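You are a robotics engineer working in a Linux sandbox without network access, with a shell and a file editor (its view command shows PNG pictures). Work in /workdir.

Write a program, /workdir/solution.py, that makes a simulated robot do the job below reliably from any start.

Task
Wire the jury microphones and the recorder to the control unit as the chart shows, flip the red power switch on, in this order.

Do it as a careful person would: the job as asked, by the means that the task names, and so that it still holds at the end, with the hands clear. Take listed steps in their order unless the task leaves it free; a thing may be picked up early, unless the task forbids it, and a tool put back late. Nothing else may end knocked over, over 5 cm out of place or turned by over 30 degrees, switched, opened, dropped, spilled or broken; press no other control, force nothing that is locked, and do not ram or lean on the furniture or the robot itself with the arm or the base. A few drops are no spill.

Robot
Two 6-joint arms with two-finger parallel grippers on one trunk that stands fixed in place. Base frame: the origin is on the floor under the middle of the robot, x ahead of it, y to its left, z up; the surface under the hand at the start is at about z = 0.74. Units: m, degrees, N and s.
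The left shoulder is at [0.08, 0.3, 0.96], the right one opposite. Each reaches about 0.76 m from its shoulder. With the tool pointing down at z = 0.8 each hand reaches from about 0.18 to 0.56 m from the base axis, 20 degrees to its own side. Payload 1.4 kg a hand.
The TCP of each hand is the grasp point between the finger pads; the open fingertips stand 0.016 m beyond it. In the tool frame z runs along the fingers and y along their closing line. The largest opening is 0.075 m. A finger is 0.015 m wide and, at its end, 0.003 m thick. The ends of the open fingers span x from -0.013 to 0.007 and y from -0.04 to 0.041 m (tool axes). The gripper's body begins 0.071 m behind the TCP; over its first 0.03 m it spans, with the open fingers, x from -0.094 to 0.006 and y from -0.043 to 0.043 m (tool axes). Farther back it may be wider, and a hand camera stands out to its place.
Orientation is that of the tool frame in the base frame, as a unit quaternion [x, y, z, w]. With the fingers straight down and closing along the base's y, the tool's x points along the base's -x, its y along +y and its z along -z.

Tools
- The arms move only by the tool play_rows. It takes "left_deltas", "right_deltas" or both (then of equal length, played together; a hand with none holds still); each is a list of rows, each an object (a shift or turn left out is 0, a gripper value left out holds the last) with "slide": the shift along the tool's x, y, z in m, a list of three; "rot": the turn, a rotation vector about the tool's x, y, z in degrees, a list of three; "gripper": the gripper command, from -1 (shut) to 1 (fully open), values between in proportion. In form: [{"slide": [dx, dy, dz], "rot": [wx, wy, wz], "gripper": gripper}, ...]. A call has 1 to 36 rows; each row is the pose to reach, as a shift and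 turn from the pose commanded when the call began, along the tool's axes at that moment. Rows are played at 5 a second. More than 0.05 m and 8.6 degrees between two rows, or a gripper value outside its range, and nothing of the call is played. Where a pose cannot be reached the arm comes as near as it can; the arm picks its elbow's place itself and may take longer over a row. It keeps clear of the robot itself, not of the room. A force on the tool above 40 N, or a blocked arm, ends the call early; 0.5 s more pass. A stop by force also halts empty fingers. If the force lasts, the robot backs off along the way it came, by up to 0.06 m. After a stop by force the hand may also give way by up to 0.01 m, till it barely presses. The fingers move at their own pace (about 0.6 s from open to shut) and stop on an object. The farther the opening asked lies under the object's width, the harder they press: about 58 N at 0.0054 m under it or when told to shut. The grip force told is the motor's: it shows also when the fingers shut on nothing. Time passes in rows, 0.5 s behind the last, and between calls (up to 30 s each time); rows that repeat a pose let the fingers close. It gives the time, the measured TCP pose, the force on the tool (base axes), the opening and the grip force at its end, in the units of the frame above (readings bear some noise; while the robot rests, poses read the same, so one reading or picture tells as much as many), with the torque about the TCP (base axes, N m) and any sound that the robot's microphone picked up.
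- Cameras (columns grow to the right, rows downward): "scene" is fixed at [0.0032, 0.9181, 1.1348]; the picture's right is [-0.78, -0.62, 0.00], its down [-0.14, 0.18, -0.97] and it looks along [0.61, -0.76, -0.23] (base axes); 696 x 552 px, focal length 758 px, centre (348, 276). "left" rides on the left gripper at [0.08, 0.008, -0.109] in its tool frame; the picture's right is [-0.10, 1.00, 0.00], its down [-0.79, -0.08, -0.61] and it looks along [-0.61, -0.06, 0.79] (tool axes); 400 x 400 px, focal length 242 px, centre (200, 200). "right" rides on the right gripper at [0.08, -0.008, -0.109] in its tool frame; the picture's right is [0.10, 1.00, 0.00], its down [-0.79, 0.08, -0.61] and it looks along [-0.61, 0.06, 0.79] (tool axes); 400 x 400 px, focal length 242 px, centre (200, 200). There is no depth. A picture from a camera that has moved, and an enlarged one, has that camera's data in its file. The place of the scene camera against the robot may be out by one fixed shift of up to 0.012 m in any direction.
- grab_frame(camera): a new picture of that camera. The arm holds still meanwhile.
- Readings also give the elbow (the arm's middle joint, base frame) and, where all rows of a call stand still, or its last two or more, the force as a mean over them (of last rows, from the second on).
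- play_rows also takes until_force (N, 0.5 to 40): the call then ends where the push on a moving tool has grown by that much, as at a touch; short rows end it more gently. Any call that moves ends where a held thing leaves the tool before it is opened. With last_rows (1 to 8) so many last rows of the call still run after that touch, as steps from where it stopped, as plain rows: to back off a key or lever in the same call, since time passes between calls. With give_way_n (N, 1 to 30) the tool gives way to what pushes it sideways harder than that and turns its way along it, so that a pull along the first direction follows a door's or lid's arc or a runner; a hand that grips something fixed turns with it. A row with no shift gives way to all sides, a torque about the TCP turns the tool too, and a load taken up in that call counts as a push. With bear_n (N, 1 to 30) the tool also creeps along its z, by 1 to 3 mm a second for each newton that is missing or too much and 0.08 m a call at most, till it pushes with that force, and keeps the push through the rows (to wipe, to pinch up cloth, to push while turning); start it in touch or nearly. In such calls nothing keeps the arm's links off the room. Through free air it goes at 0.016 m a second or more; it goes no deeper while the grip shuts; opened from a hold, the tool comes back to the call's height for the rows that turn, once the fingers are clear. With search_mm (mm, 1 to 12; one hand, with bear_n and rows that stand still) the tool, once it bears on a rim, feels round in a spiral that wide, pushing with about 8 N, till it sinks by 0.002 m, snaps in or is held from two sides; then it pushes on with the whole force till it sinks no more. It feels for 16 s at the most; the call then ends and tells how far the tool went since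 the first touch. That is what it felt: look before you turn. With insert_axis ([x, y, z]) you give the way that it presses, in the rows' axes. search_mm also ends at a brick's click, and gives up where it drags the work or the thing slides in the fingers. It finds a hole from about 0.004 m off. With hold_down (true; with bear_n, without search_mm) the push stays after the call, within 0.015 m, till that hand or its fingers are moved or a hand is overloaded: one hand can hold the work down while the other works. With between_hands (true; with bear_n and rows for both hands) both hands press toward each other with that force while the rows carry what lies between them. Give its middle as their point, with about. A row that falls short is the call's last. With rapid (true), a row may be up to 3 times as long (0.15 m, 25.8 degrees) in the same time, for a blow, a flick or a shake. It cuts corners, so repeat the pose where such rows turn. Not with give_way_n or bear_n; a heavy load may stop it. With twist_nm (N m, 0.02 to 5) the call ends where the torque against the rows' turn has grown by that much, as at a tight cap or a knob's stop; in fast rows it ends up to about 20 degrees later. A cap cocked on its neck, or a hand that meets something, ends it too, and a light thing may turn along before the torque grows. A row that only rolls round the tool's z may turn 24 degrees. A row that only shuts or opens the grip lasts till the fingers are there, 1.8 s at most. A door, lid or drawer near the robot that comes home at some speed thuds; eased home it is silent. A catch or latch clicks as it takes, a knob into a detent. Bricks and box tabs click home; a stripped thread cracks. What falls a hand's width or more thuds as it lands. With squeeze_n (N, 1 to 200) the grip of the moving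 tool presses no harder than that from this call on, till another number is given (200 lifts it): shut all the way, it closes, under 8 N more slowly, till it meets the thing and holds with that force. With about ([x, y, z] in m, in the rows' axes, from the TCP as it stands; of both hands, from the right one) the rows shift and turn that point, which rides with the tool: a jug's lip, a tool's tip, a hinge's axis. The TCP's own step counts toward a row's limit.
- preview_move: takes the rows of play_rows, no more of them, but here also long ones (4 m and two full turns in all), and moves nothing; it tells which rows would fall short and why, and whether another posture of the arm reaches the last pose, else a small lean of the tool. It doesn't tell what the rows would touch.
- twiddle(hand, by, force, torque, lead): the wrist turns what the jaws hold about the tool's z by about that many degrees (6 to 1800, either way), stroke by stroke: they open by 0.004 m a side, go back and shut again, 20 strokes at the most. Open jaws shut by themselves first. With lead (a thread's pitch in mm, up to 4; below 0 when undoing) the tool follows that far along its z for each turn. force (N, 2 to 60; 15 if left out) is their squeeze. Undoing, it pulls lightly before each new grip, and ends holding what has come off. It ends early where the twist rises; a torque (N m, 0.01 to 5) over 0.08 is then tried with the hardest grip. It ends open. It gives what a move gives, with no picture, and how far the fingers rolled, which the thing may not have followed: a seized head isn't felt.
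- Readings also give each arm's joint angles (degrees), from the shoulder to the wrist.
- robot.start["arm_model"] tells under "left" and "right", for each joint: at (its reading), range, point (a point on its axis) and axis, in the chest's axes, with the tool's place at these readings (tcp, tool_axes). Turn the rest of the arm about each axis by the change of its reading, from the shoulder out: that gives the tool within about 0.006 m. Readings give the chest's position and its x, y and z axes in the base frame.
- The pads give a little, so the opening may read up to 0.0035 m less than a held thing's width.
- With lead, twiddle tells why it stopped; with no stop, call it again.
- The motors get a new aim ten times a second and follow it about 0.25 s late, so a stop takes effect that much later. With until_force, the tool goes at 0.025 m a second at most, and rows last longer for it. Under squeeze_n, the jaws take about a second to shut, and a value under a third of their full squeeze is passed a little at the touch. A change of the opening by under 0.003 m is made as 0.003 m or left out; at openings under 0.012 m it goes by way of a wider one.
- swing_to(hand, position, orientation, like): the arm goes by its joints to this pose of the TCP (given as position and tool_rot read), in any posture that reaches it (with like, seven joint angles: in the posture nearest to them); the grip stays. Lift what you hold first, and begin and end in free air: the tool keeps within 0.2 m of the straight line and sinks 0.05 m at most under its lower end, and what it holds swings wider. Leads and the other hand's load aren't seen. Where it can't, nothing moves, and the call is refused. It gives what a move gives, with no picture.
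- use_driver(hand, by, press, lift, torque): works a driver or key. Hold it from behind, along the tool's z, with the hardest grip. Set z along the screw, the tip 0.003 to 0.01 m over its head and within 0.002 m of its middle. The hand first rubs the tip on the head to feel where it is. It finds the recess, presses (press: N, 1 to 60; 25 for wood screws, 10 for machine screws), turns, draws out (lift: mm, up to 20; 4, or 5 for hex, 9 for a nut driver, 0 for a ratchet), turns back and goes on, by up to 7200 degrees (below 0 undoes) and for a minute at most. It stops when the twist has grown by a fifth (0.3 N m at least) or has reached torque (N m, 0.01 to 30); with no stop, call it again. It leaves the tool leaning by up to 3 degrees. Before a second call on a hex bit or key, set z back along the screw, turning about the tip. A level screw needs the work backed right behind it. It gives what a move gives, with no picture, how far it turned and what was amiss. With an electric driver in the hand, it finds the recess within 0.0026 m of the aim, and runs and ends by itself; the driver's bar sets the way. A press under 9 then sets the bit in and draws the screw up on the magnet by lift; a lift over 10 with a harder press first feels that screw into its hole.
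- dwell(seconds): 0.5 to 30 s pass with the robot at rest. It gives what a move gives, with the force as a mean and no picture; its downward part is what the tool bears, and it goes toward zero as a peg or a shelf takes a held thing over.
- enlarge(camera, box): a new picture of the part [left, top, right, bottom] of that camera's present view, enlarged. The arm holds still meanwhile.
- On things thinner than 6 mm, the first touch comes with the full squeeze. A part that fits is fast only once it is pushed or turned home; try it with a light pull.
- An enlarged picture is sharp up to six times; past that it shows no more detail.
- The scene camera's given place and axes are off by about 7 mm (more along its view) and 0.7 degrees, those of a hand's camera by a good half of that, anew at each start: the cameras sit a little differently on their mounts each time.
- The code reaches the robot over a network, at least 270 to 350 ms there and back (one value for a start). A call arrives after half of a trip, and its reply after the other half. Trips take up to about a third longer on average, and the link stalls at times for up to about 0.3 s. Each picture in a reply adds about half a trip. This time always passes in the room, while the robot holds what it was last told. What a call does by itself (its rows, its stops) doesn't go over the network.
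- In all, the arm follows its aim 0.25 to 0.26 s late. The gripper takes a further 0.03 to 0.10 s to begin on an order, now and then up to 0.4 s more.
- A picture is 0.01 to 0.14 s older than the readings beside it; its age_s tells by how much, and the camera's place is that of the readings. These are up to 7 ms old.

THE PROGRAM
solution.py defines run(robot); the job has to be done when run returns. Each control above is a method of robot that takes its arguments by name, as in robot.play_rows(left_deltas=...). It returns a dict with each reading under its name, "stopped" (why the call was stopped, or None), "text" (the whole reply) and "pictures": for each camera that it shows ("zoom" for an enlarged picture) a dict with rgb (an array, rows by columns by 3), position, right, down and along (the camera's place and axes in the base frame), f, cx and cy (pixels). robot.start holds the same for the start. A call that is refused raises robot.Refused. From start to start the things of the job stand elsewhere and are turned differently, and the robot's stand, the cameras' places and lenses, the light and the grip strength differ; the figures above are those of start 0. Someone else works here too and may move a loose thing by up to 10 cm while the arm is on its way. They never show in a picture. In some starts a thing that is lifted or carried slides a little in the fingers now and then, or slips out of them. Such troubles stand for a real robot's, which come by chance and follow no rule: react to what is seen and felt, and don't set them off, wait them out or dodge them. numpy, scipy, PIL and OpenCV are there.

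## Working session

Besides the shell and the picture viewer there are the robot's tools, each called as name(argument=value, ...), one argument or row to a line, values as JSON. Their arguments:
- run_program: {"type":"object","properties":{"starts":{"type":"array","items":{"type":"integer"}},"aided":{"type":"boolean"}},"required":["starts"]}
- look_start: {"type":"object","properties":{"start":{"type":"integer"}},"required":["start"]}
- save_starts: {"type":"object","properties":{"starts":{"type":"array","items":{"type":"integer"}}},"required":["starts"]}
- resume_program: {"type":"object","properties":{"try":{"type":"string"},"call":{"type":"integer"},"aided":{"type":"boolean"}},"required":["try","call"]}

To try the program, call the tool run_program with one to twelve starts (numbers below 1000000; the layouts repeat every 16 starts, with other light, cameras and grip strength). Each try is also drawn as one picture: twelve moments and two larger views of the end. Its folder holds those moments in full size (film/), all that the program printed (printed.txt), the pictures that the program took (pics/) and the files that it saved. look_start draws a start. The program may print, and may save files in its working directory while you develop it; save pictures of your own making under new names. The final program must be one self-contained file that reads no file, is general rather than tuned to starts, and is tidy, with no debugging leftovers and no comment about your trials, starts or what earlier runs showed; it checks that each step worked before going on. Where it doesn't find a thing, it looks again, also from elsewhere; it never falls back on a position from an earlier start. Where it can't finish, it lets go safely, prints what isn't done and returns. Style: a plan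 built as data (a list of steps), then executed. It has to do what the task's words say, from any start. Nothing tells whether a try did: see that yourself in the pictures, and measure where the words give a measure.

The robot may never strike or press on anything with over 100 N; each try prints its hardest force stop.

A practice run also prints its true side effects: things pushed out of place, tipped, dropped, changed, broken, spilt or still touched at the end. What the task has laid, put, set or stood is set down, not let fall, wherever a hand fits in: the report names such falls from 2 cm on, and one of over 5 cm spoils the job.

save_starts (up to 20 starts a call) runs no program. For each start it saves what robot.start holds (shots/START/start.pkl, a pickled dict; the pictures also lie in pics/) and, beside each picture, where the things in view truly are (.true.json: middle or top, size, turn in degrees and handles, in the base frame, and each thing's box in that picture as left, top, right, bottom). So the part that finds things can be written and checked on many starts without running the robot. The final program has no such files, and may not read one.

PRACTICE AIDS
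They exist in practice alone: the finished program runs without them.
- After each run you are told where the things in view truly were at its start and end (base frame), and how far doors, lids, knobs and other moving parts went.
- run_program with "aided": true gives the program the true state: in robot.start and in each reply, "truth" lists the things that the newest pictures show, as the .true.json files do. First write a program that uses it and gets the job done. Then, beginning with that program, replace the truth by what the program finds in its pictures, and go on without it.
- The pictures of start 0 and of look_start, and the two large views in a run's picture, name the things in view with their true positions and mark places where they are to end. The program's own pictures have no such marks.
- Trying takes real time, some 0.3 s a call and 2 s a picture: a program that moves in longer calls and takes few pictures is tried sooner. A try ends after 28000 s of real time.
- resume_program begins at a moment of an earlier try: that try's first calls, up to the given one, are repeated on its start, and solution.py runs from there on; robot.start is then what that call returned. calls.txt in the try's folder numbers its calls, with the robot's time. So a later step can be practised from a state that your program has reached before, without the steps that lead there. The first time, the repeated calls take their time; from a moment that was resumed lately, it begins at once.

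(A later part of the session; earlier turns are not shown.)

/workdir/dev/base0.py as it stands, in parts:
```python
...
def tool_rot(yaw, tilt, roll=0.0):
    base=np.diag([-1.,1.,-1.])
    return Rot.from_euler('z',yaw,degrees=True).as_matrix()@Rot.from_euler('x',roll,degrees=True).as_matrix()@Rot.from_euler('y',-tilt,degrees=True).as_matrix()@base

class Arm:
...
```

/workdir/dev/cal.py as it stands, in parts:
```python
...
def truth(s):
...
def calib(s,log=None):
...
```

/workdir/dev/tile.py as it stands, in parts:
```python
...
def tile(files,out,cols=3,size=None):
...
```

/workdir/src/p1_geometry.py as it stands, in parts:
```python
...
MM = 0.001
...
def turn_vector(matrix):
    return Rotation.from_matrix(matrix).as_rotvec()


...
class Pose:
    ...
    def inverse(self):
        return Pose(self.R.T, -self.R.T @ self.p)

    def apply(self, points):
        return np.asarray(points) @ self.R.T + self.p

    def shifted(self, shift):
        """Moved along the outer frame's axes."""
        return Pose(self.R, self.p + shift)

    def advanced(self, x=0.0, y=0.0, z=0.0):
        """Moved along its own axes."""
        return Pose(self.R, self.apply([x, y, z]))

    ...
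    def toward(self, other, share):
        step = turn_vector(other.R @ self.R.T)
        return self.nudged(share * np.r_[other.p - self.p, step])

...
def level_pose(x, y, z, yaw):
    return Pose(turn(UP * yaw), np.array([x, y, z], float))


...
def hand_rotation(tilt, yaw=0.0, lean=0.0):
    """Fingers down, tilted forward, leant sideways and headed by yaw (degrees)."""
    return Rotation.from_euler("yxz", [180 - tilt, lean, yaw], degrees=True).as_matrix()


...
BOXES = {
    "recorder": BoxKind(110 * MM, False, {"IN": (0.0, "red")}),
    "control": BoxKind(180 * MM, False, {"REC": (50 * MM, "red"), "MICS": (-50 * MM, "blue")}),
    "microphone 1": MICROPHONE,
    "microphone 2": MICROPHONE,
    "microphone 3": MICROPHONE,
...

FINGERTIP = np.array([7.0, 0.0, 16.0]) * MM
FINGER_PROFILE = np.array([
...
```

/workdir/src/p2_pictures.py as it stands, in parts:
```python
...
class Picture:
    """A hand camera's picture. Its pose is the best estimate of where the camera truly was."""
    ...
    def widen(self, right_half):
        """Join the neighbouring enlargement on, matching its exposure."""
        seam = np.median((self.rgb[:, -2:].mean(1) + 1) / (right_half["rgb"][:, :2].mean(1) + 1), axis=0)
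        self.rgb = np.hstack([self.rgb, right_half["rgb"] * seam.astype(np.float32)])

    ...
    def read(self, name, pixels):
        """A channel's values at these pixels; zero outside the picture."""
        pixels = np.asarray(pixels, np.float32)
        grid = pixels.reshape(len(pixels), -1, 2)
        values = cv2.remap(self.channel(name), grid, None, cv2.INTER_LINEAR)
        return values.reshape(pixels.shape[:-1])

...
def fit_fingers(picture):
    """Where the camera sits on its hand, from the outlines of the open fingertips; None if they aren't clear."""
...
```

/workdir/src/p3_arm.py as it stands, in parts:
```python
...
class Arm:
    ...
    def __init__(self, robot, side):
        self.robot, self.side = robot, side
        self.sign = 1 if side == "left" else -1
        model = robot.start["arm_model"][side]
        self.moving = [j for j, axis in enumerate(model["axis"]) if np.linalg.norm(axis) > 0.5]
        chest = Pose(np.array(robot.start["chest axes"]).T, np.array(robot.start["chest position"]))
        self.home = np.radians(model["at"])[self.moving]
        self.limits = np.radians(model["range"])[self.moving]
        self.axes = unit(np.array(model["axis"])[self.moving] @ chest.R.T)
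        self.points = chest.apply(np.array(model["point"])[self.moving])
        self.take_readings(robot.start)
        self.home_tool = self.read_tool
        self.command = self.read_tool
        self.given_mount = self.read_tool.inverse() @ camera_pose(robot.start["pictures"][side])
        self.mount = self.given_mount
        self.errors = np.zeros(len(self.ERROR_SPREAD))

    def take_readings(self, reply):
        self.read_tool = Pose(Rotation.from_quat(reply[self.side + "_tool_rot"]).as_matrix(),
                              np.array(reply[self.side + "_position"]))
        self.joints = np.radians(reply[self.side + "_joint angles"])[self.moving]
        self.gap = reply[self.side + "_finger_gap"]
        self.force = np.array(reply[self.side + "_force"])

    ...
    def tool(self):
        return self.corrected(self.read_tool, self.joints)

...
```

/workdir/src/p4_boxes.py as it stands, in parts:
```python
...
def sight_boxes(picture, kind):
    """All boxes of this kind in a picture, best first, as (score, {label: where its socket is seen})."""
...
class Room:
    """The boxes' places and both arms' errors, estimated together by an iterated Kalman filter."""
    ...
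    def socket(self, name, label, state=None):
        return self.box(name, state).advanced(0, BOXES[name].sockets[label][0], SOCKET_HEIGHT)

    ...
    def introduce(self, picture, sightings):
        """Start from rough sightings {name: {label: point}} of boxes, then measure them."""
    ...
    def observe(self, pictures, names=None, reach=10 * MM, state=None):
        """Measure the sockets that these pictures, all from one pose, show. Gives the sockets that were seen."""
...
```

```bash
cd /workdir; cat src/p4_boxes.py; cat dev/lib.py dev/cal.py dev/base0.py dev/tile.py
```

```text
# ------------------------------------------------- boxes and arm calibration

WINDOW = np.array([17, -17, 29, -16]) * MM  # left, right, top and bottom of a socket with its label


@functools.lru_cache(maxsize=None)
def socket_template(dark, label, colour, pitch):
    """How a socket and its label look, filtered as the pictures are."""
    fine = 0.2 * MM
    left, _, top, _ = WINDOW
    rows, columns = window_grid(WINDOW, pitch).shape[:2]
    face, plate, hole, ink, line = (70, 125, 65, 190, 170) if dark else (135, 82, 62, 55, 140)
    image = np.full((round(rows * pitch / fine), round(columns * pitch / fine)), face, np.uint8)

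    def pixel(offset, height):
        return round((left - offset) / fine), round((top - height) / fine)

    cv2.rectangle(image, pixel(*PLATE / 2), pixel(*-PLATE / 2), plate, -1)
    for shade, thickness in ((hole, -1), (line, 3)):
        if colour == "blue":
            cv2.rectangle(image, pixel(*SLOT / 2), pixel(*-SLOT / 2), shade, thickness)
        else:
            cv2.circle(image, pixel(0, 0), round(RING / 2 / fine), shade, thickness)
    x0, y0 = pixel(LABEL_WIDTH[label] / 2, LABEL_BAND[1])
    x1, y1 = pixel(-LABEL_WIDTH[label] / 2, LABEL_BAND[0])
    image[lettering(label, (x0, y0, x1, y1), image.shape)] = ink
    image = cv2.resize(image.astype(np.float32), (columns, rows), interpolation=cv2.INTER_AREA)
    return band_pass(image, np.ones_like(image), pitch)


def lettering(text, frame, shape):
    """A mask of this shape with the text stretched to fill a frame."""
    letters = np.zeros((120, 400), np.uint8)
    cv2.putText(letters, text, (20, 90), cv2.FONT_HERSHEY_SIMPLEX, 2.6, 255, 10)
    x, y, w, h = cv2.boundingRect(letters)
    sx, sy = (frame[2] - frame[0]) / w, (frame[3] - frame[1]) / h
    place = np.array([[sx, 0, frame[0] - x * sx], [0, sy, frame[1] - y * sy]])
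    return cv2.warpAffine(letters, place, shape[::-1]) > 127


def window_grid(bounds, pitch):
    """The points of a window on a box's front, in a socket's frame, one for each pixel."""
    left, right, top, bottom = bounds
    columns, rows = np.round(np.array([left - right, top - bottom]) / pitch + 1e-6).astype(int)
    offsets, heights = np.meshgrid(left - (np.arange(columns) + 0.5) * pitch, top - (np.arange(rows) + 0.5) * pitch)
    return np.stack([np.zeros_like(offsets), offsets, heights], -1)


def band_pass(image, mask, pitch):
    def blur(sigma):
        return cv2.GaussianBlur(image * mask, (0, 0), sigma) / (cv2.GaussianBlur(mask, (0, 0), sigma) + 1e-3)
    return blur(0.9 * MM / pitch) - blur(6 * MM / pitch)


def match_socket(picture, kind, label, socket, margins, pitch, least):
    """Look for a socket in its front's plane around this pose. Gives (score, point) of the matches, best first."""
    across, upward = np.round(np.array(margins) / pitch).astype(int)
    grid = window_grid(WINDOW + np.array([across, -across, upward, -upward]) * pitch, pitch)
    pixels = picture.project(socket.apply(grid))
    usable = (picture.read("bare", pixels) > 0.99).astype(np.float32)
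    scores = masked_match(band_pass(picture.read("grey", pixels), usable, pitch), usable,
                          socket_template(kind.dark, label, kind.sockets[label][1], pitch))
    rows, columns = np.nonzero((scores > least) & (scores == ndimage.maximum_filter(scores, 9)))
    points = socket.apply(np.stack([0 * rows, across - columns, upward - rows], -1) * pitch)
    return sorted(zip(scores[rows, columns], points), key=lambda match: -match[0])


def sight_sockets(picture, kind, label):
    """All sockets of this look in a picture, best first. No place is assumed."""
    found = []
    for x, yaw, y in itertools.product(np.arange(0.42, 0.63, 0.025), np.radians([-14, 0, 14]),
                                       picture.pose.p[1] + np.arange(-0.3, 0.31, 0.12)):
        found += match_socket(picture, kind, label, level_pose(x, y, TABLE + SOCKET_HEIGHT, yaw),
                              (0.062, 0.05), 1.2 * MM, 0.55)
    distinct = []
    for score, point in sorted(found, key=lambda match: -match[0]):
        if all(np.linalg.norm(picture.project(point) - picture.project(other)) > 12 * MM * picture.scale(point)
               for _, other in distinct):
            distinct.append((score, point))
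    return distinct


def sight_boxes(picture, kind):
    """All boxes of this kind in a picture, best first, as (score, {label: where its socket is seen})."""
    sockets = [sight_sockets(picture, kind, label) for label in kind.sockets]
    offsets = [offset for offset, _ in kind.sockets.values()]
    boxes = []
    for matches in itertools.product(*sockets):
        scores, points = zip(*matches)
        x = np.mean(points, axis=0)[0]
        rays = np.array(points) - picture.pose.p
        points = picture.pose.p + rays * (x - picture.pose.p[0]) / rays[:, :1]
        spacing = offsets[0] - offsets[-1]
        if np.linalg.norm(points[0] - points[-1] - [0, spacing, 0]) <= 0.25 * spacing:
            boxes.append((np.mean(scores), dict(zip(kind.sockets, points))))
    return sorted(boxes, key=lambda box: -box[0])


def socket_edges(kind, label):
    """Points on a socket's printed edges in the box's frame, with outward normals and the kind of each edge."""
    offset, colour = kind.sockets[label]
    places, normals, signs = [], [], []
    outlines = [(PLATE, 3.8 * MM, 5, -1 if kind.dark else 1)]
    if colour == "blue":
        outlines.append((SLOT, 2.2 * MM, 3, 0))
    else:
        for angle in np.arange(12) * np.pi / 6:
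            normals.append([np.cos(angle), np.sin(angle)])
            places.append(np.array(normals[-1]) * RING / 2)
            signs.append(0)
    for size, corner, count, sign in outlines:
        for normal in np.array([[1, 0], [-1, 0], [0, 1], [0, -1]]):
            for share in np.linspace(-1, 1, count):
                places.append(normal * size / 2 + share * normal[::-1] * (size / 2 - corner))
                normals.append(normal)
                signs.append(sign)
    points = np.insert(np.array(places) + [offset, SOCKET_HEIGHT], 0, 0, axis=1)
    return points, np.insert(np.array(normals, float), 0, 0, axis=1), np.array(signs)


class Room:
    """The boxes' places and both arms' errors, estimated together by an iterated Kalman filter."""

    VIEW_SPREAD = np.r_[[0.8 * MM] * 3, np.radians([0.25] * 3)]
    BOX_SPREAD = np.array([0.05, 0.05, 0.3])

    def __init__(self, arms):
        self.arms = arms
        size = len(Arm.ERROR_SPREAD)
        self.index = {side: np.arange(size) + k * size for k, side in enumerate(arms)}
        self.index.update({name: np.arange(3) + len(arms) * size + 3 * k for k, name in enumerate(BOXES)})
        spread = np.concatenate([Arm.ERROR_SPREAD] * len(arms) + [self.BOX_SPREAD] * len(BOXES))
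        self.state, self.covariance = np.zeros(len(spread)), np.diag(spread ** 2)
        self.known = set()

    def box(self, name, state=None):
        """A box's frame: under the middle of its front, x into the box, y to the left."""
        x, y, yaw = (self.state if state is None else state)[self.index[name]]
        return level_pose(x, y, TABLE, yaw)

    def socket(self, name, label, state=None):
        return self.box(name, state).advanced(0, BOXES[name].sockets[label][0], SOCKET_HEIGHT)

    def loosen(self, name, spread):
        """Allow for a box having moved."""
        self.covariance[self.index[name], self.index[name]] += np.square(spread)

    def _place_camera(self, picture, state, view):
        picture.arm.errors = state[self.index[picture.arm.side]]
        picture.pose = (picture.arm.corrected(picture.read_tool, picture.joints) @ picture.arm.mount).nudged(view)

    def _solve(self, pictures, marks, state):
        """Fit the state and this view's own error to marks (picture, box, points, normals, pixels, sigma)."""
        size = len(self.state)
        information = np.zeros((size + 6, size + 6))
        information[:size, :size] = np.linalg.inv(self.covariance)
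        information[size:, size:] = np.diag(self.VIEW_SPREAD ** -2)
        prior = np.r_[self.state, np.zeros(6)]
        for limit in (None, None, 12, 6, 4, 4):
            total, pull = information.copy(), information @ (prior - state)
            for picture in pictures:
                self._place_camera(picture, state, state[size:])
            misfits = []
            for picture, name, points, normals, pixels, sigma in marks:
                box = self.box(name, state)
                points = box.apply(points)
                misfit = ((pixels - picture.project(points)) * normals).sum(1) / sigma
                slopes = picture.slopes(points, normals) / sigma
                by_view = np.hstack([-slopes, np.cross(slopes, points - picture.pose.p)])
                rows = np.zeros((len(points), size + 6))
                rows[:, size:] = by_view
                rows[:, self.index[picture.arm.side]] = by_view @ picture.arm.error_slopes(
                    picture.read_tool, picture.joints, picture.pose.p)
                rows[:, self.index[name]] = np.c_[slopes[:, :2], np.cross(points - box.p, slopes)[:, 2]]
                weight = 1 / (1 + np.abs(misfit) / 3) if limit is None else tukey(misfit, limit)
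                total += rows.T @ (weight[:, None] * rows)
                pull += rows.T @ (weight * misfit)
                misfits.append(misfit)
            state = state + np.linalg.solve(total, pull)
        for picture in pictures:
            self._place_camera(picture, state, state[size:])
        surprise = (state - prior) @ information @ (state - prior)
        return state, np.linalg.inv(total)[:size, :size], misfits, surprise

    @staticmethod
    def _point_mark(picture, name, label, seen, sigma):
        point = np.array([0, BOXES[name].sockets[label][0], SOCKET_HEIGHT])
        return (picture, name, np.array([point] * 2), np.eye(2), np.array([picture.project(seen)] * 2),
                sigma * picture.scale(seen))

    def introduce(self, picture, sightings):
        """Start from rough sightings {name: {label: point}} of boxes, then measure them."""
        marks = []
        for name, sockets in sightings.items():
            if name not in self.known:
                index = self.index[name]
                self.state[index] = [*np.mean(list(sockets.values()), axis=0)[:2], 0]
                self.covariance[index, :] = self.covariance[:, index] = 0
                self.covariance[index, index] = self.BOX_SPREAD ** 2
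            marks += [self._point_mark(picture, name, label, point, 1.2 * MM) for label, point in sockets.items()]
        state = self._solve([picture], marks, np.r_[self.state, np.zeros(6)])[0]
        seen = self.observe([picture], sightings, state=state)
        self.known.update(name for name, _ in seen)
        return seen

    def observe(self, pictures, names=None, reach=10 * MM, state=None):
        """Measure the sockets that these pictures, all from one pose, show. Gives the sockets that were seen."""
        size = len(self.state)
        state = np.r_[self.state, np.zeros(6)] if state is None else state
        sockets, marks = [], []
        for picture, name in itertools.product(pictures, sorted(self.known if names is None else names)):
            self._place_camera(picture, state, state[size:])
            for label in BOXES[name].sockets:
                socket = self.socket(name, label, state)
                pixel, facing = picture.project(socket.p), unit(socket.p - picture.pose.p) @ socket.R[:, 0]
                if facing < 0.45 or (pixel < 0).any() or (pixel > picture.rgb.shape[1::-1]).any():
                    continue
                for _, point in match_socket(picture, BOXES[name], label, socket, (reach, reach), 0.5 * MM, 0.55)[:1]:
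                    sockets.append((picture, name, label))
                    marks.append(self._point_mark(picture, name, label, point, 0.6 * MM))
        for search in (1.6 * MM, 1.0 * MM, 0.7 * MM):
            if not sockets:
                break
            state = self._solve(pictures, marks, state)[0]
            marks = [self._edge_marks(*socket, state, search) for socket in sockets]
        seen = set()
        if sockets:
            state, covariance, misfits, surprise = self._solve(pictures, marks, state)
            self.debug = (marks, misfits, surprise)
            seen = {socket[1:] for socket, misfit in zip(sockets, misfits) if (np.abs(misfit) < 2.5).sum() >= 12}
            if seen and surprise < 80:
                self.state, self.covariance = state[:size], covariance
                return seen
        for picture in pictures:
            self._place_camera(picture, self.state, np.zeros(6))
        return set()

    def _edge_marks(self, picture, name, label, state, search):
        box = self.box(name, state)
        local, outwards, signs = socket_edges(BOXES[name], label)
        points, outwards = box.apply(local), outwards @ box.R.T
        pixels, normals = picture.edge_normals(points, np.cross(outwards, box.R[:, 0]), outwards)
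        scale = picture.scale(points.mean(0))
        offset, strength = picture.find_edges("grey", pixels, normals, max(1.5, search * scale), signs,
                                              length=np.where(signs == 0, 0.8, 1.6) * MM * scale, mask="bare")
        good = (strength > 1.5) & ((signs != 0) | (scale > 2.5 / MM))
        pixels = pixels + offset[:, None] * normals
        return picture, name, local[good], normals[good], pixels[good], 0.25 + 0.04 * MM * scale
import glob,pickle,sys,numpy as np
np.set_printoptions(suppress=True,linewidth=170,precision=2)
SRC=''.join(open(f).read() for f in sorted(glob.glob('/workdir/src/p*.py')))
exec(compile(SRC,'SRC','exec'),globals())
class FakeRobot:
    def __init__(s,n): s.start=pickle.load(open(f'/workdir/shots/{n}/start.pkl','rb'))
def survey(n):
    L=pickle.load(open(glob.glob(f'/workdir/runs/00[67]_start{n}/log.pkl')[0],'rb'))['pics']
    r=FakeRobot(n); return r,L
def mkpic(p,arm,second=None):
    arm.joints=np.radians(p['q'])[arm.moving]; arm.gap=p.get('gap',0.075)
    pic=Picture(p,arm)
    if second is not None: pic.widen(second)
    return pic
sys_path=__import__('sys').path.insert(0,'dev')
import lib
from lib import *
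import time,json,os
def truth(s):
    t={}
    for c in ('scene','left','right'):
        for x in json.load(open(f'shots/{s}/pics/000_{c}.true.json'))['things']: t[x['name']]=x
    out={}
    for n,m,d in (('recorder','recorder',.06),('control unit','control',.06),('left jury microphone','microphone 1',.1115),('middle jury microphone','microphone 2',.1115),('right jury microphone','microphone 3',.1115)):
        if n in t:
            y=np.radians(t[n]['yaw']+90); out[m]=np.r_[np.array(t[n]['centre'][:2])-d*np.array([np.cos(y),np.sin(y)]),y]
    return out
def calib(s,log=None):
    r,L=survey(s)
    arms={k:Arm(r,k) for k in ('left','right')}; room=Room(arms)
    for side,A in arms.items():
        P=[p for p in L if p['side']==side]
        A.mount=fit_fingers(mkpic(P[0],A))
        pic=mkpic(P[3],A,P[4])
        f=f'dev/cache_{s}_{side}.pkl'
        if not os.path.exists(f):
            if side=='left': sg={n:sight_boxes(pic,BOXES[n])[0][1] for n in ('control','recorder')}
            else: sg={f'microphone {i+1}':b for i,b in enumerate(sorted([b for _,b in sight_boxes(pic,MICROPHONE)[:3]],key=lambda b:-b['IN'][1]))}
            pickle.dump(sg,open(f,'wb'))
        seen=room.introduce(pic,pickle.load(open(f,'rb')))
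        if log is not None: log.append((side,'row',len(seen),room.debug))
    for side,A in arms.items():
        P=[p for p in L if p['side']==side]
        for k in (5,7,1):
            pic=mkpic(P[k],A,P[k+1]); seen=room.observe([pic],reach=0.02)
            if log is not None: log.append((side,P[k]['tag'],len(seen),room.debug))
    return room,arms,L
if __name__=='__main__':
    E=[];G={}
    for s in map(int,sys.argv[1:]):
        log=[]; room,arms,L=calib(s,log); t=truth(s)
        e={n:(room.state[room.index[n]]-t[n])*[1000,1000,57.3] for n in t if n in room.known}
        print(s,' '.join('%d/%.0f'%(l[2],l[3][2]) for l in log),'|',' '.join(n[0]+n[-1]+'(%.1f %.1f %.1f)'%tuple(v) for n,v in e.items()))
        for side,tag,n,(marks,mis,_) in log:
            if tag!='near' or not n: continue
            for (pic,name,loc,nor,pix,sig),m in zip(marks,mis):
                k=BOXES[name]; lab=min(k.sockets,key=lambda l:abs(k.sockets[l][0]-loc[:,1].mean())) if len(loc) else None
                if lab is None: continue
                P,N,S=socket_edges(k,lab); box=room.box(name)
                for l,nn,mm in zip(loc,nor,m):
                    i=np.argmin(np.linalg.norm(P-l,axis=1)); sl=pic.slopes(box.apply(l[None]),nn[None])[0]@(box.R@N[i])
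                    if abs(mm)<4: G.setdefault((name[:3],lab,int(S[i]!=0)),{}).setdefault(tuple(np.round(N[i,1:]).astype(int).tolist()),[]).append(mm*sig/sl*1000)
    for k,v in sorted(G.items()): print(k,' '.join('%s %.2f±%.2f'%(d,np.median(v[d]),np.std(v[d])) for d in ((1,0),(-1,0),(0,1),(0,-1)) if d in v))
import numpy as np, pickle
from scipy.spatial.transform import Rotation as Rot

def tool_rot(yaw, tilt, roll=0.0):
    base=np.diag([-1.,1.,-1.])
    return Rot.from_euler('z',yaw,degrees=True).as_matrix()@Rot.from_euler('x',roll,degrees=True).as_matrix()@Rot.from_euler('y',-tilt,degrees=True).as_matrix()@base

class Arm:
    def __init__(s,robot,side):
        s.r=robot; s.side=side; s.last=robot.start
        s.p=np.array(robot.start[side+'_position']); s.R=Rot.from_quat(robot.start[side+'_tool_rot']).as_matrix()
    def meas(s):
        return np.array(s.last[s.side+'_position']),Rot.from_quat(s.last[s.side+'_tool_rot']).as_matrix()
    def go(s,p,R,grip=None,step=0.03,ang=7,hold=0,**kw):
        p=np.array(p,float)
        d=s.R.T@(p-s.p); w=Rot.from_matrix(s.R.T@R).as_rotvec(degrees=True)
        n=int(max(1,np.ceil(np.linalg.norm(d)/step),np.ceil(np.linalg.norm(w)/ang)))
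        rows=[dict(slide=(d*min(1,(i+1)/n)).tolist(),rot=(w*min(1,(i+1)/n)).tolist()) for i in range(n+hold)]
        if grip is not None:
            for r in rows: r['gripper']=grip
        s.last=s.r.play_rows(**{s.side+'_deltas':rows},**kw)
        s.p=p; s.R=R
        mp,mR=s.meas()
        s.q=s.last[s.side+"_joint angles"]
        return s.last
import sys, numpy as np
from PIL import Image, ImageDraw
def tile(files,out,cols=3,size=None):
    ims=[Image.open(f).convert('RGB') if isinstance(f,str) else Image.fromarray(f) for f in files]
    if size: ims=[i.resize((size,int(size*i.height/i.width)),Image.LANCZOS) for i in ims]
    w=max(i.width for i in ims); h=max(i.height for i in ims)
    rows=(len(ims)+cols-1)//cols
    M=Image.new('RGB',(w*cols,h*rows))
    for k,i in enumerate(ims):
        if isinstance(files[k],str):
            d=ImageDraw.Draw(i); d.rectangle((0,0,90,11),fill=(0,0,0)); d.text((1,0),files[k].split('/')[-1][:-4],fill=(255,255,0))
        M.paste(i,((k%cols)*w,(k//cols)*h))
    M.save(out)
if __name__=='__main__':
    tile(sys.argv[3:],'dev/t.png',int(sys.argv[1]),int(sys.argv[2]) or None)
```

```bash
cd /workdir; export OMP_NUM_THREADS=1 OPENBLAS_NUM_THREADS=1; cat solution.py | tail -50; cat runs/006_start0/calls.txt | head -40; python - <<'E'
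import sys; sys.path.insert(0,'dev')
import pickle,numpy as np
from tile import tile
L=pickle.load(open('runs/005_start0/log.pkl','rb'))
L=L['pics'] if isinstance(L,dict) else L
tile([L[i]['rgb'] for i in (7,9,11,22,24,26)],'dev/t.png',3,400)
E
```

```text
import numpy as np, pickle
from scipy.spatial.transform import Rotation as Rot

def tool_rot(yaw, tilt, roll=0.0):
    base=np.diag([-1.,1.,-1.])
    return Rot.from_euler('z',yaw,degrees=True).as_matrix()@Rot.from_euler('x',roll,degrees=True).as_matrix()@Rot.from_euler('y',-tilt,degrees=True).as_matrix()@base

class Arm:
    def __init__(s,robot,side):
        s.r=robot; s.side=side; s.last=robot.start
        s.p=np.array(robot.start[side+'_position']); s.R=Rot.from_quat(robot.start[side+'_tool_rot']).as_matrix()
    def meas(s):
        return np.array(s.last[s.side+'_position']),Rot.from_quat(s.last[s.side+'_tool_rot']).as_matrix()
    def go(s,p,R,grip=None,step=0.03,ang=7,hold=0,**kw):
        p=np.array(p,float)
        d=s.R.T@(p-s.p); w=Rot.from_matrix(s.R.T@R).as_rotvec(degrees=True)
        n=int(max(1,np.ceil(np.linalg.norm(d)/step),np.ceil(np.linalg.norm(w)/ang)))
        rows=[dict(slide=(d*min(1,(i+1)/n)).tolist(),rot=(w*min(1,(i+1)/n)).tolist()) for i in range(n+hold)]
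        if grip is not None:
            for r in rows: r['gripper']=grip
        s.last=s.r.play_rows(**{s.side+'_deltas':rows},**kw)
        s.p=p; s.R=R
        mp,mR=s.meas()
        s.q=s.last[s.side+"_joint angles"]
        return s.last
LOG=[]
def snap(A,tag,box=None):
    r=A.r.grab_frame(camera=A.side) if box is None else A.r.enlarge(camera=A.side,box=[int(b) for b in box])
    p=dict(list(r['pictures'].values())[0]); p['tag']=tag; p['side']=A.side; p['q']=A.q; p['gap']=A.last[A.side+'_finger_gap']; p['tool']=A.meas(); LOG.append(p); return p
def run(robot):
    L=Arm(robot,'left'); R=Arm(robot,'right')
    for A,s in ((L,1),(R,-1)):
        A.go([0.33,s*0.3,0.885],tool_rot(0,0),hold=1)
        snap(A,'finger',[100,80,300,280])
        A.go([0.28,s*0.2,1.015],tool_rot(0,15),grip=-1,hold=1)
        snap(A,'map',[0,0,200,200]); snap(A,'map',[200,0,400,200])
        A.go([0.36,s*0.22,0.92],tool_rot(0,36),hold=1)
        snap(A,'row',[0,0,200,200]); snap(A,'row',[200,0,400,200])
        for y,yaw in ((0.33,-20),(0.0,15)):
            A.go([0.40,s*y,0.87],tool_rot(s*yaw,40),hold=1)
            snap(A,'near',[0,0,200,200]); snap(A,'near',[200,0,400,200])
        A.go([0.36,s*0.35,0.92],tool_rot(0,20))
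    pickle.dump(dict(pics=LOG,start={k:v for k,v in robot.start.items() if k!='pictures'}),open('log.pkl','wb'))
1 1.5 s play_rows
2 1.9 s enlarge
3 4.5 s play_rows
4 4.8 s enlarge
5 5.4 s enlarge
6 7.6 s play_rows
7 8.1 s enlarge
8 8.6 s enlarge
9 10.8 s play_rows
10 11.2 s enlarge
11 11.8 s enlarge
12 15.4 s play_rows
13 15.8 s enlarge
14 16.3 s enlarge
15 19.8 s play_rows
16 21.5 s play_rows
17 21.8 s enlarge
18 24.3 s play_rows
19 24.6 s enlarge
20 25.2 s enlarge
21 27.4 s play_rows
22 27.8 s enlarge
23 28.3 s enlarge
24 30.6 s play_rows
25 30.9 s enlarge
26 31.4 s enlarge
27 35.1 s play_rows
28 35.4 s enlarge
29 36.1 s enlarge
30 39.5 s play_rows
```

View /workdir/dev/t.png

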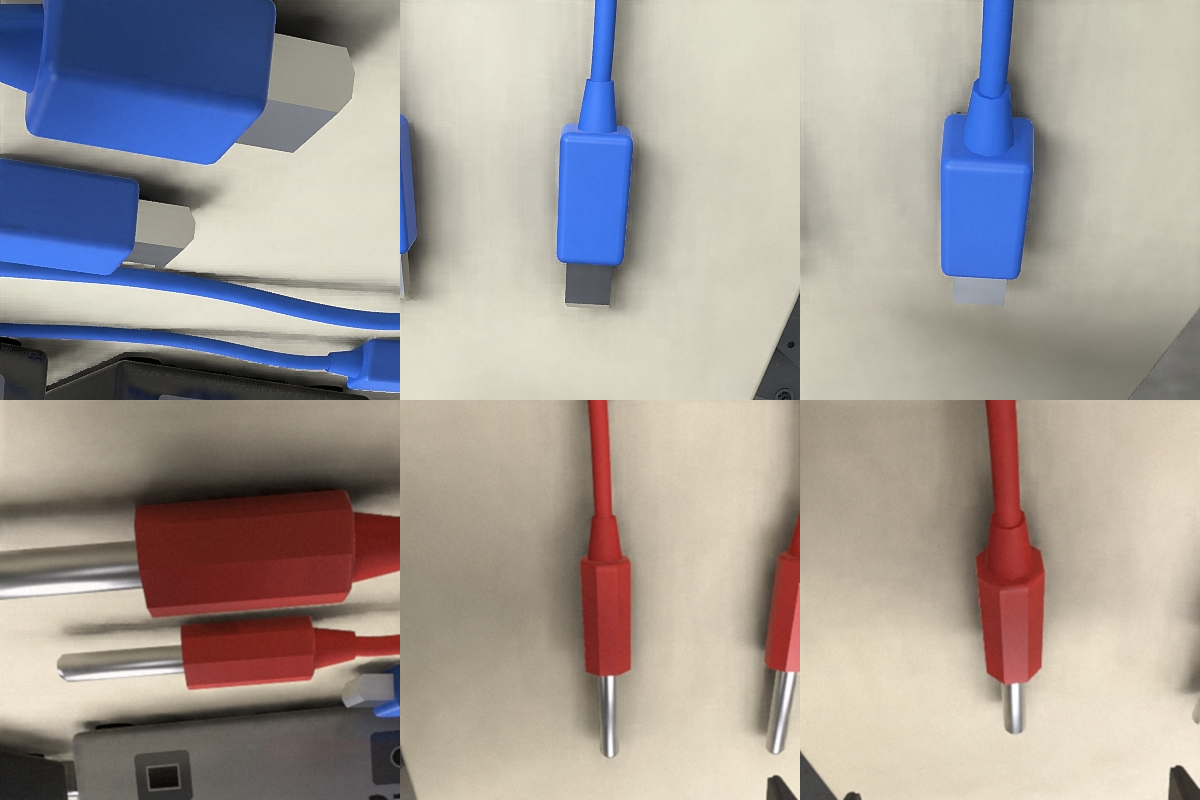

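View /workdir/start0/pics/000_scene.png

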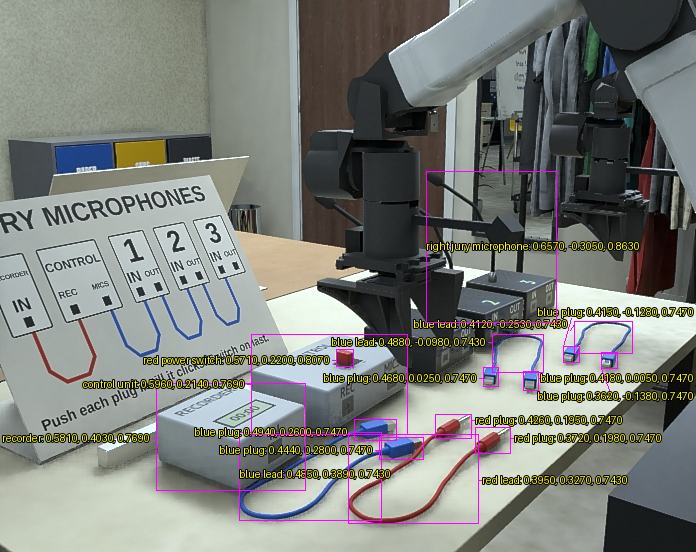

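```bash
cd /workdir; export OMP_NUM_THREADS=1 OPENBLAS_NUM_THREADS=1
cat >> src/p3_arm.py <<'E'

    def play(self, commands, gap=None, **options):
        """Play commanded poses as rows, with the fingers at this opening. Gives the last reply."""
        for first in range(0, len(commands), 24):
            rows = []
            for pose in commands[first:first + 24]:
                step = self.command.inverse() @ pose
                rows.append({"slide": step.p.tolist(), "rot": np.degrees(turn_vector(step.R)).tolist()})
                if gap is not None:
                    rows[-1]["gripper"] = float(np.clip(2 * gap / OPEN - 1, -1, 1))
            reply = self.robot.play_rows(**{self.side + "_deltas": rows}, **options)
            self.take_readings(reply)
            self.command = self.read_tool if reply["stopped"] else pose
            if reply["stopped"]:
                break
        return reply

    def move(self, *tools, stride=30 * MM, gap=None, **options):
        """Go through these true poses in straight lines, a stride to a row."""
        commands, last = [], self.command
        for pose in map(self.as_read, tools):
            angle = np.linalg.norm(turn_vector(pose.R @ last.R.T))
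            count = int(max(np.linalg.norm(pose.p - last.p) / stride, angle / np.radians(7))) + 1
            commands += [last.toward(pose, (k + 1) / count) for k in range(count)]
            last = pose
        return self.play(commands + [last], gap, **options)

    def settle(self, tool, tolerance=0.5 * MM):
        """Make up for what the soft joints leave between the hand and this pose."""
        for _ in range(4):
            now = self.tool
            miss = np.r_[tool.apply(FINGERTIP) - now.apply(FINGERTIP), turn_vector(tool.R @ now.R.T)]
            if np.linalg.norm(miss[:3]) < tolerance and np.linalg.norm(miss[3:]) < np.radians(1):
                break
            self.play([(self.command @ now.inverse() @ tool)] * 2)

    def set_fingers(self, gap, **options):
        return self.play([self.command] * 4, gap, **options)

    def zoom(self, box):
        return self.robot.enlarge(camera=self.side, box=[int(edge) for edge in box])["pictures"]["zoom"]

    def wide_picture(self):
        """The half of the camera's view that the fingers leave free, enlarged twice."""
        picture = Picture(self.zoom([0, 0, 200, 200]), self)
        picture.widen(self.zoom([200, 0, 400, 200]))
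        return picture

    def close_picture(self, point, size):
        """An enlargement of so many pixels around where this point should be."""
        local = (self.tool @ self.mount).inverse().apply(point)
        corner = np.clip(self.focal * local[:2] / local[2] + 200 - size / 2, 0, 400 - size)
        return Picture(self.zoom([*corner, *(corner + size)]), self)
E
python - <<'E'
s=open('src/p3_arm.py').read()
s=s.replace("        self.mount = self.given_mount\n","        self.mount = self.given_mount\n        self.focal = robot.start[\"pictures\"][side][\"f\"]\n")
open('src/p3_arm.py','w').write(s)
s=open('src/p1_geometry.py').read()
s=s.replace("FINGERTIP = np","OPEN = 75 * MM\nFINGERTIP = np")
open('src/p1_geometry.py','w').write(s)
E
cat > dev/wrap.py <<'E'


# ---- development wrapper
import pickle, traceback
class _Rec:
    def __init__(s, r):
        s._r = r; s.start = r.start; s.Refused = r.Refused; s.log = []
    def __getattr__(s, name):
        def call(**kw):
            out = getattr(s._r, name)(**kw)
            s.log.append((name, kw, out)); return out
        return call
NOTES = []
_run = run
def run(robot):
    rec = _Rec(robot)
    try:
        _run(rec)
    except Exception:
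        print(traceback.format_exc()[-900:])
    finally:
        pickle.dump(dict(start=robot.start, log=rec.log, notes=NOTES), open('log.pkl', 'wb'))
E
cat > dev/build.py <<'E'
import glob,sys
s=''.join(open(f).read() for f in sorted(glob.glob('/workdir/src/p*.py')))
for f in sys.argv[1:]: s+='\n\n'+open(f).read()
compile(s,'s','exec'); open('/workdir/solution.py','w').write(s); print(len(s.splitlines()),'lines')
E
python - <<'E'
import sys; sys.path.insert(0,'dev')
from cal import *
import base0
print(np.abs(hand_rotation(30,40,10)-base0.tool_rot(40,30,10)).max())
for s in (0,):
    t={}
    for c in ('scene','left','right'):
        for x in json.load(open(f'shots/{s}/pics/000_{c}.true.json'))['things']: t[x['name']+str(np.round(x['centre'],2))]=x
    for k,x in t.items(): print({a:b for a,b in x.items() if a not in('box',)})
    room,arms,L=calib(s); tr=truth(s)
    for n in BOXES: print(n,room.state[room.index[n]]*[1000,1000,57.3],tr.get(n,np.zeros(3))*[1000,1000,57.3])
print(pickle.load(open('shots/0/start.pkl','rb'))['pictures']['left']['cx'])
E
```

```text
1.1102230246251565e-16
{'name': 'blue lead', 'centre': [0.485, 0.389, 0.743], 'corners': [[0.506, 0.463, 0.742], [0.459, 0.462, 0.742], [0.453, 0.303, 0.747], [0.503, 0.283, 0.747]], 'top_z': 0.748}
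{'name': 'blue plug', 'centre': [0.444, 0.28, 0.747], 'size': [0.017, 0.014, 0.053], 'yaw': 158.0, 'tilt': 90, 'foot_top_z': [0.74, 0.754]}
{'name': 'blue plug', 'centre': [0.494, 0.26, 0.747], 'size': [0.017, 0.014, 0.053], 'yaw': 158.0, 'tilt': 90, 'foot_top_z': [0.74, 0.754]}
{'name': 'blue lead', 'centre': [0.488, -0.098, 0.743], 'corners': [[0.477, 0.003, 0.747], [0.427, -0.017, 0.747], [0.494, -0.18, 0.742], [0.532, -0.163, 0.742]], 'top_z': 0.748}
{'name': 'blue plug', 'centre': [0.418, 0.005, 0.747], 'size': [0.017, 0.014, 0.053], 'yaw': 22.0, 'tilt': 90, 'foot_top_z': [0.74, 0.754]}
{'name': 'blue plug', 'centre': [0.468, 0.025, 0.747], 'size': [0.017, 0.014, 0.053], 'yaw': 22.0, 'tilt': 90, 'foot_top_z': [0.74, 0.754]}
{'name': 'blue lead', 'centre': [0.412, -0.253, 0.743], 'corners': [[0.42, -0.152, 0.747], [0.367, -0.162, 0.747], [0.403, -0.335, 0.742], [0.444, -0.326, 0.742]], 'top_z': 0.748}
{'name': 'blue plug', 'centre': [0.362, -0.138, 0.747], 'size': [0.017, 0.014, 0.053], 'yaw': 11.0, 'tilt': 90, 'foot_top_z': [0.74, 0.754]}
{'name': 'blue plug', 'centre': [0.415, -0.128, 0.747], 'size': [0.017, 0.014, 0.053], 'yaw': 11.0, 'tilt': 90, 'foot_top_z': [0.74, 0.754]}
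{'name': 'red lead', 'centre': [0.395, 0.327, 0.743], 'corners': [[0.415, 0.404, 0.742], [0.368, 0.397, 0.742], [0.374, 0.231, 0.747], [0.428, 0.228, 0.747]], 'top_z': 0.748}
{'name': 'red plug', 'centre': [0.372, 0.198, 0.747], 'size': [0.014, 0.014, 0.07], 'yaw': 177.0, 'tilt': 90, 'foot_top_z': [0.739, 0.755]}
{'name': 'red plug', 'centre': [0.426, 0.195, 0.747], 'size': [0.014, 0.014, 0.07], 'yaw': 177.0, 'tilt': 90, 'foot_top_z': [0.74, 0.755]}
{'name': 'red power switch', 'centre': [0.571, 0.22, 0.807], 'handles': [[0.571, 0.22, 0.808]], 'moves': 'slides', 'axis': [0.06, -1.0, 0.0], 'now': 0.0, 'shut_open': [0.0, 0.014]}
{'name': 'right jury microphone', 'centre': [0.657, -0.305, 0.863], 'size': [0.125, 0.223, 0.247], 'yaw': -90.0, 'tilt': 0, 'foot_top_z': [0.74, 0.987]}
{'name': 'recorder', 'centre': [0.581, 0.403, 0.769], 'size': [0.11, 0.12, 0.058], 'yaw': -85.0, 'tilt': 0, 'foot_top_z': [0.74, 0.798]}
{'name': 'control unit', 'centre': [0.596, 0.214, 0.769], 'size': [0.18, 0.12, 0.058], 'yaw': -87.0, 'tilt': 0, 'foot_top_z': [0.74, 0.798]}
recorder [519.88 402.26   5.27] [521.23 397.77   5.  ]
control [535.6  214.25   3.77] [536.08 210.86   3.  ]
microphone 1 [531.57  15.75   3.67] [0. 0. 0.]
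microphone 2 [ 535.01 -137.96   -2.02] [0. 0. 0.]
microphone 3 [ 545.41 -302.34   -0.09] [ 545.5 -305.     0. ]
200.0
```

```bash
cd /workdir; export OMP_NUM_THREADS=1 OPENBLAS_NUM_THREADS=1
cat > dev/exp_common.py <<'E'
def hand(x,y,z,tilt,yaw=0,lean=0): return Pose(hand_rotation(tilt,yaw,lean),np.array([x,y,z],float))
def note(tag,pic=None,**kw):
    NOTES.append(dict(tag=tag,**kw,**({} if pic is None else dict(rgb=pic.rgb.astype(np.uint8),f=pic.f,centre=pic.centre,pose=(pic.pose.R,pic.pose.p),tool=(pic.tool.R,pic.tool.p),gap=pic.gap,side=pic.arm.side,mount=(pic.arm.mount.R,pic.arm.mount.p)))))
def say(A,tag,r):
    d=A.read_tool.inverse()@A.command
    print(tag,'| p',np.round(A.tool.p*1000,1),'cmd-read',np.round((A.command.p-A.read_tool.p)*1000,1),np.round(np.degrees(turn_vector(d.R)),1),'F',A.force,'gap %.1f'%(A.gap*1000),'ff',r[A.side+'_finger_force'],r['stopped'],[ (k,r[k]) for k in r if 'sound' in k or 'heard' in k])
    NOTES.append(dict(tag=tag,text=r['text']))
def quick_survey(robot):
    arms={k:Arm(robot,k) for k in ('left','right')}; room=Room(arms)
    for side,A in arms.items():
        s=A.sign
        A.move(hand(0.33,s*0.3,0.885,0))
        A.mount=fit_fingers(Picture(A.zoom([100,80,300,280]),A))
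        A.move(hand(0.36,s*0.22,0.92,36),gap=0)
        pic=A.wide_picture()
        if side=='left': sg={n:sight_boxes(pic,BOXES[n])[0][1] for n in ('control','recorder')}
        else: sg={f'microphone {i+1}':b for i,b in enumerate(sorted([b for _,b in sight_boxes(pic,MICROPHONE)[:3]],key=lambda b:-b['IN'][1]))}
        room.introduce(pic,sg)
    for side,A in arms.items():
        s=A.sign
        for y,yaw in ((0.33,-20),(0.0,15)):
            A.move(hand(0.40,s*y,0.87,40,s*yaw)); room.observe([A.wide_picture()],reach=0.02)
        A.move(hand(0.36,s*0.35,0.92,20))
    return arms,room
def scene(robot,tag):
    NOTES.append(dict(tag=tag,rgb=robot.grab_frame(camera='scene')['pictures']['scene']['rgb']))
E
cat > dev/exp1.py <<'E'
def try_plug(robot,A,room,cx,cy,yaw,back,pin,name,label):
    yaw=np.radians(yaw+90); plug=level_pose(cx,cy,TABLE+0.007,yaw).advanced(back)
    G=Pose(hand_rotation(30),np.array([-0.0195,0,0.012]))
    A.move((plug@G).shifted(UP*0.06),(plug@G).shifted(UP*0.025),gap=0.036)
    note('pre',A.close_picture(plug.apply([-0.014,0,0]),140))
    say(A,'down',A.move(plug@G,stride=0.008)); A.settle(plug@G)
    note('down',A.close_picture(plug.apply([-0.014,0,0]),140))
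    say(A,'shut',A.set_fingers(0))
    held=A.tool.inverse()@plug
    note('shut',A.close_picture(plug.apply([-0.014,0,0]),100))
    sock=room.socket(name,label)
    def at(d): return sock.advanced(-d)@held.inverse()
    up=A.tool.shifted(UP*0.03); mid=up.toward(at(pin+0.03).shifted(UP*0.012),0.5)
    say(A,'carry',A.move(up,mid,at(pin+0.03).shifted(UP*0.012),at(pin+0.02),stride=0.02))
    p=A.close_picture(sock.p,160); print(room.observe([p])); note('standoff',p)
    sock=room.socket(name,label)
    A.move(at(pin+0.004),stride=0.008); A.settle(at(pin+0.004))
    p=A.close_picture((A.tool@held).p,100); print(room.observe([p])); note('close',p,sock=(sock.R,sock.p))
    scene(robot,'close')
    say(A,'before',A.play([A.command]*2))
    axis=held.R[:,0]
    for k in range(2):
        r=A.play([A.command]*15,bear_n=20,insert_axis=axis.tolist(),search_mm=4)
        say(A,'bear',r); print('  depth',np.round((sock.inverse()@A.tool@held).p*1000,1))
        A.command=A.read_tool
        note('in',A.close_picture((A.tool@held).p,100))
    scene(robot,'in')
    say(A,'open',A.set_fingers(0.03))
    note('open',A.close_picture(sock.p,100))
    say(A,'away',A.move(A.tool.shifted(UP*0.03-0.02*sock.R[:,0]),A.tool.shifted(UP*0.08-0.06*sock.R[:,0]),stride=0.015))
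    note('away',A.wide_picture()); scene(robot,'away')
    A.move(hand(0.36,A.sign*0.35,0.92,20))
def run(robot):
    arms,room=quick_survey(robot)
    try_plug(robot,arms['left'],room,0.372,0.2015,177,0.007,0.028,'control','REC')
    try_plug(robot,arms['right'],room,0.4675,0.028,22,0.0135,0.013,'microphone 2','IN')
E
python dev/build.py dev/exp_common.py dev/exp1.py dev/wrap.py
```

```text
803 lines
```

run_program(
  starts=[0],
)

```text
start 0: the program ran to its end; ended at 165 s after 86 calls; force stops 0; side effects: none; picture: runs/008_start0/film.png
truly, at the start (base frame, m): blue lead middle [0.485, 0.389, 0.743]; blue plug middle [0.444, 0.28, 0.747], turned 158.0 degrees; blue plug middle [0.494, 0.26, 0.747], turned 158.0 degrees; blue lead middle [0.488, -0.098, 0.743]; blue plug middle [0.418, 0.005, 0.747], turned 22.0 degrees; blue plug middle [0.468, 0.025, 0.747], turned 22.0 degrees; blue lead middle [0.412, -0.253, 0.743]; blue plug middle [0.362, -0.138, 0.747], turned 11.0 degrees; blue plug middle [0.415, -0.128, 0.747], turned 11.0 degrees; red lead middle [0.395, 0.327, 0.743]; red plug middle [0.372, 0.198, 0.747], turned 177.0 degrees; red plug middle [0.426, 0.195, 0.747], turned 177.0 degrees; red power switch middle [0.571, 0.22, 0.807], slid to 0.0 (shut 0.0, open 0.014); right jury microphone middle [0.657, -0.305, 0.863], turned -90.0 degrees; recorder middle [0.581, 0.403, 0.769], turned -85.0 degrees; control unit middle [0.596, 0.214, 0.769], turned -87.0 degrees
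truly, at the end (base frame, m): blue lead middle [0.485, 0.389, 0.743]; blue plug middle [0.444, 0.28, 0.747], turned 158.0 degrees; blue plug middle [0.494, 0.26, 0.747], turned 158.0 degrees; blue lead middle [0.494, -0.131, 0.748]; blue plug middle [0.427, -0.015, 0.747], turned 26.0 degrees; blue plug middle [0.526, -0.108, 0.768], turned -92.0 degrees; blue lead middle [0.412, -0.253, 0.743]; blue plug middle [0.362, -0.138, 0.747], turned 11.0 degrees; blue plug middle [0.415, -0.128, 0.747], turned 11.0 degrees; red lead middle [0.404, 0.271, 0.748]; red plug middle [0.535, 0.266, 0.766], turned -90.0 degrees; red plug middle [0.479, 0.176, 0.747], turned -155.0 degrees; red power switch middle [0.58, 0.223, 0.807], slid to 0.0 (shut 0.0, open 0.014); right jury microphone middle [0.657, -0.305, 0.863], turned -90.0 degrees; recorder middle [0.581, 0.403, 0.769], turned -85.0 degrees; middle jury microphone middle [0.656, -0.143, 0.863], turned -91.0 degrees
truly, parts that move: red power switch slides from 0 (shut) to 14 (open) mm: 0 at the start, 0 to 0 on the way, 0 at the end
down | p [373.2 214.9 759.6] cmd-read [-0.5 -0.8 -0.8] [ 0.1 -0.2 -0.1] F [0.4 0.7 2.2] gap 36.0 ff 0.0 None []
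shut | p [372.4 214.  758.8] cmd-read [-1.2 -1.3 -0.3] [ 0.1 -0.5 -0.3] F [-1.8 -0.5  1. ] gap 12.8 ff 58.2 None []
carry | p [462.4 259.  776.3] cmd-read [ 1.5 -0.1 -0.5] [-0.2 -0.2 -0.2] F [-3.2  1.2  1.1] gap 12.8 ff 58.5 None []
set()
set()
before | p [480.4 260.  775.9] cmd-read [-0.5  0.6 -0. ] [-0.2 -0.  -0.1] F [ 0.6 -0.1 -0.2] gap 12.8 ff 58.2 None []
bear | p [511.9 266.6 777.8] cmd-read [-32.7  -5.8  -1.1] [ 0.7 -7.9 -0.4] F [-9.   1.1 -1.4] gap 12.8 ff 58.1 None []
  depth [-1.3  4.8 -0.6]
bear | p [519.7 271.8 779.9] cmd-read [0. 0. 0.] [0. 0. 0.] F [-0.9 -0.7 -2.8] gap 12.8 ff 57.4 stopped in row 15 (left hand): it sank and bears again, or is held from two sides; the commanded pose is now the measured one []
  depth [6.1 8.6 0.8]
open | p [519.9 272.5 779.7] cmd-read [-0.2 -0.7  0.2] [ 0.4 -0.   0.3] F [ 1.2 -0.3  0.8] gap 29.9 ff 0.0 None []
away | p [465.8 267.  859.9] cmd-read [-5.7  1.8 -0.5] [0.1 1.4 0.2] F [ 5.7  0.  -1.2] gap 29.9 ff 0.0 None []
down | p [474.8  19.5 759.4] cmd-read [-5.1  3.  -0.4] [-0.4 -0.6 -0.6] F [-0.4  0.2  0.9] gap 36.0 ff 0.1 None []
shut | p [468.2  22.8 757. ] cmd-read [-4.2  2.5  3.5] [-0.2 -0.1 -0.6] F [ 2.7  1.6 -0.9] gap 16.2 ff 58.3 None []
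carry | p [ 485.7 -104.3  773. ] cmd-read [-2.1  1.1  0.9] [ 0.2  0.2 -0.2] F [-2.6  1.   2. ] gap 16.2 ff 58.2 None []
set()
set()
before | p [ 499.6 -104.4  774.8] cmd-read [2.2 2.9 4.6] [-0.4 -1.4  0. ] F [-3.4 -0.6 -1.9] gap 16.2 ff 57.8 None []
bear | p [ 520.2 -108.5  778.8] cmd-read [-18.6   6.9   0.2] [  0.4 -10.2   0.3] F [-18.5  -0.5   0.9] gap 15.9 ff 58.4 None []
  depth [ 1.9 -3.6  2. ]
bear | p [ 525.6 -111.5  777.5] cmd-read [-5.5  3.   1.2] [ 0.1 -1.5  0.4] F [-27.6  -2.1  13.7] gap 15.9 ff 58.0 None []
  depth [ 7.1 -6.3  0.3]
open | p [ 525.6 -111.5  777.3] cmd-read [0.  0.  0.2] [-0.1 -0.1  0.1] F [-28.7  -2.2  14.8] gap 29.3 ff 0.0 None []
away | p [520.3 -96.9 853.9] cmd-read [-54.9 -11.9   3.7] [ 2.  18.2 -3.4] F [ 1.   0.1 -1.1] gap 29.9 ff 0.0 None []
```

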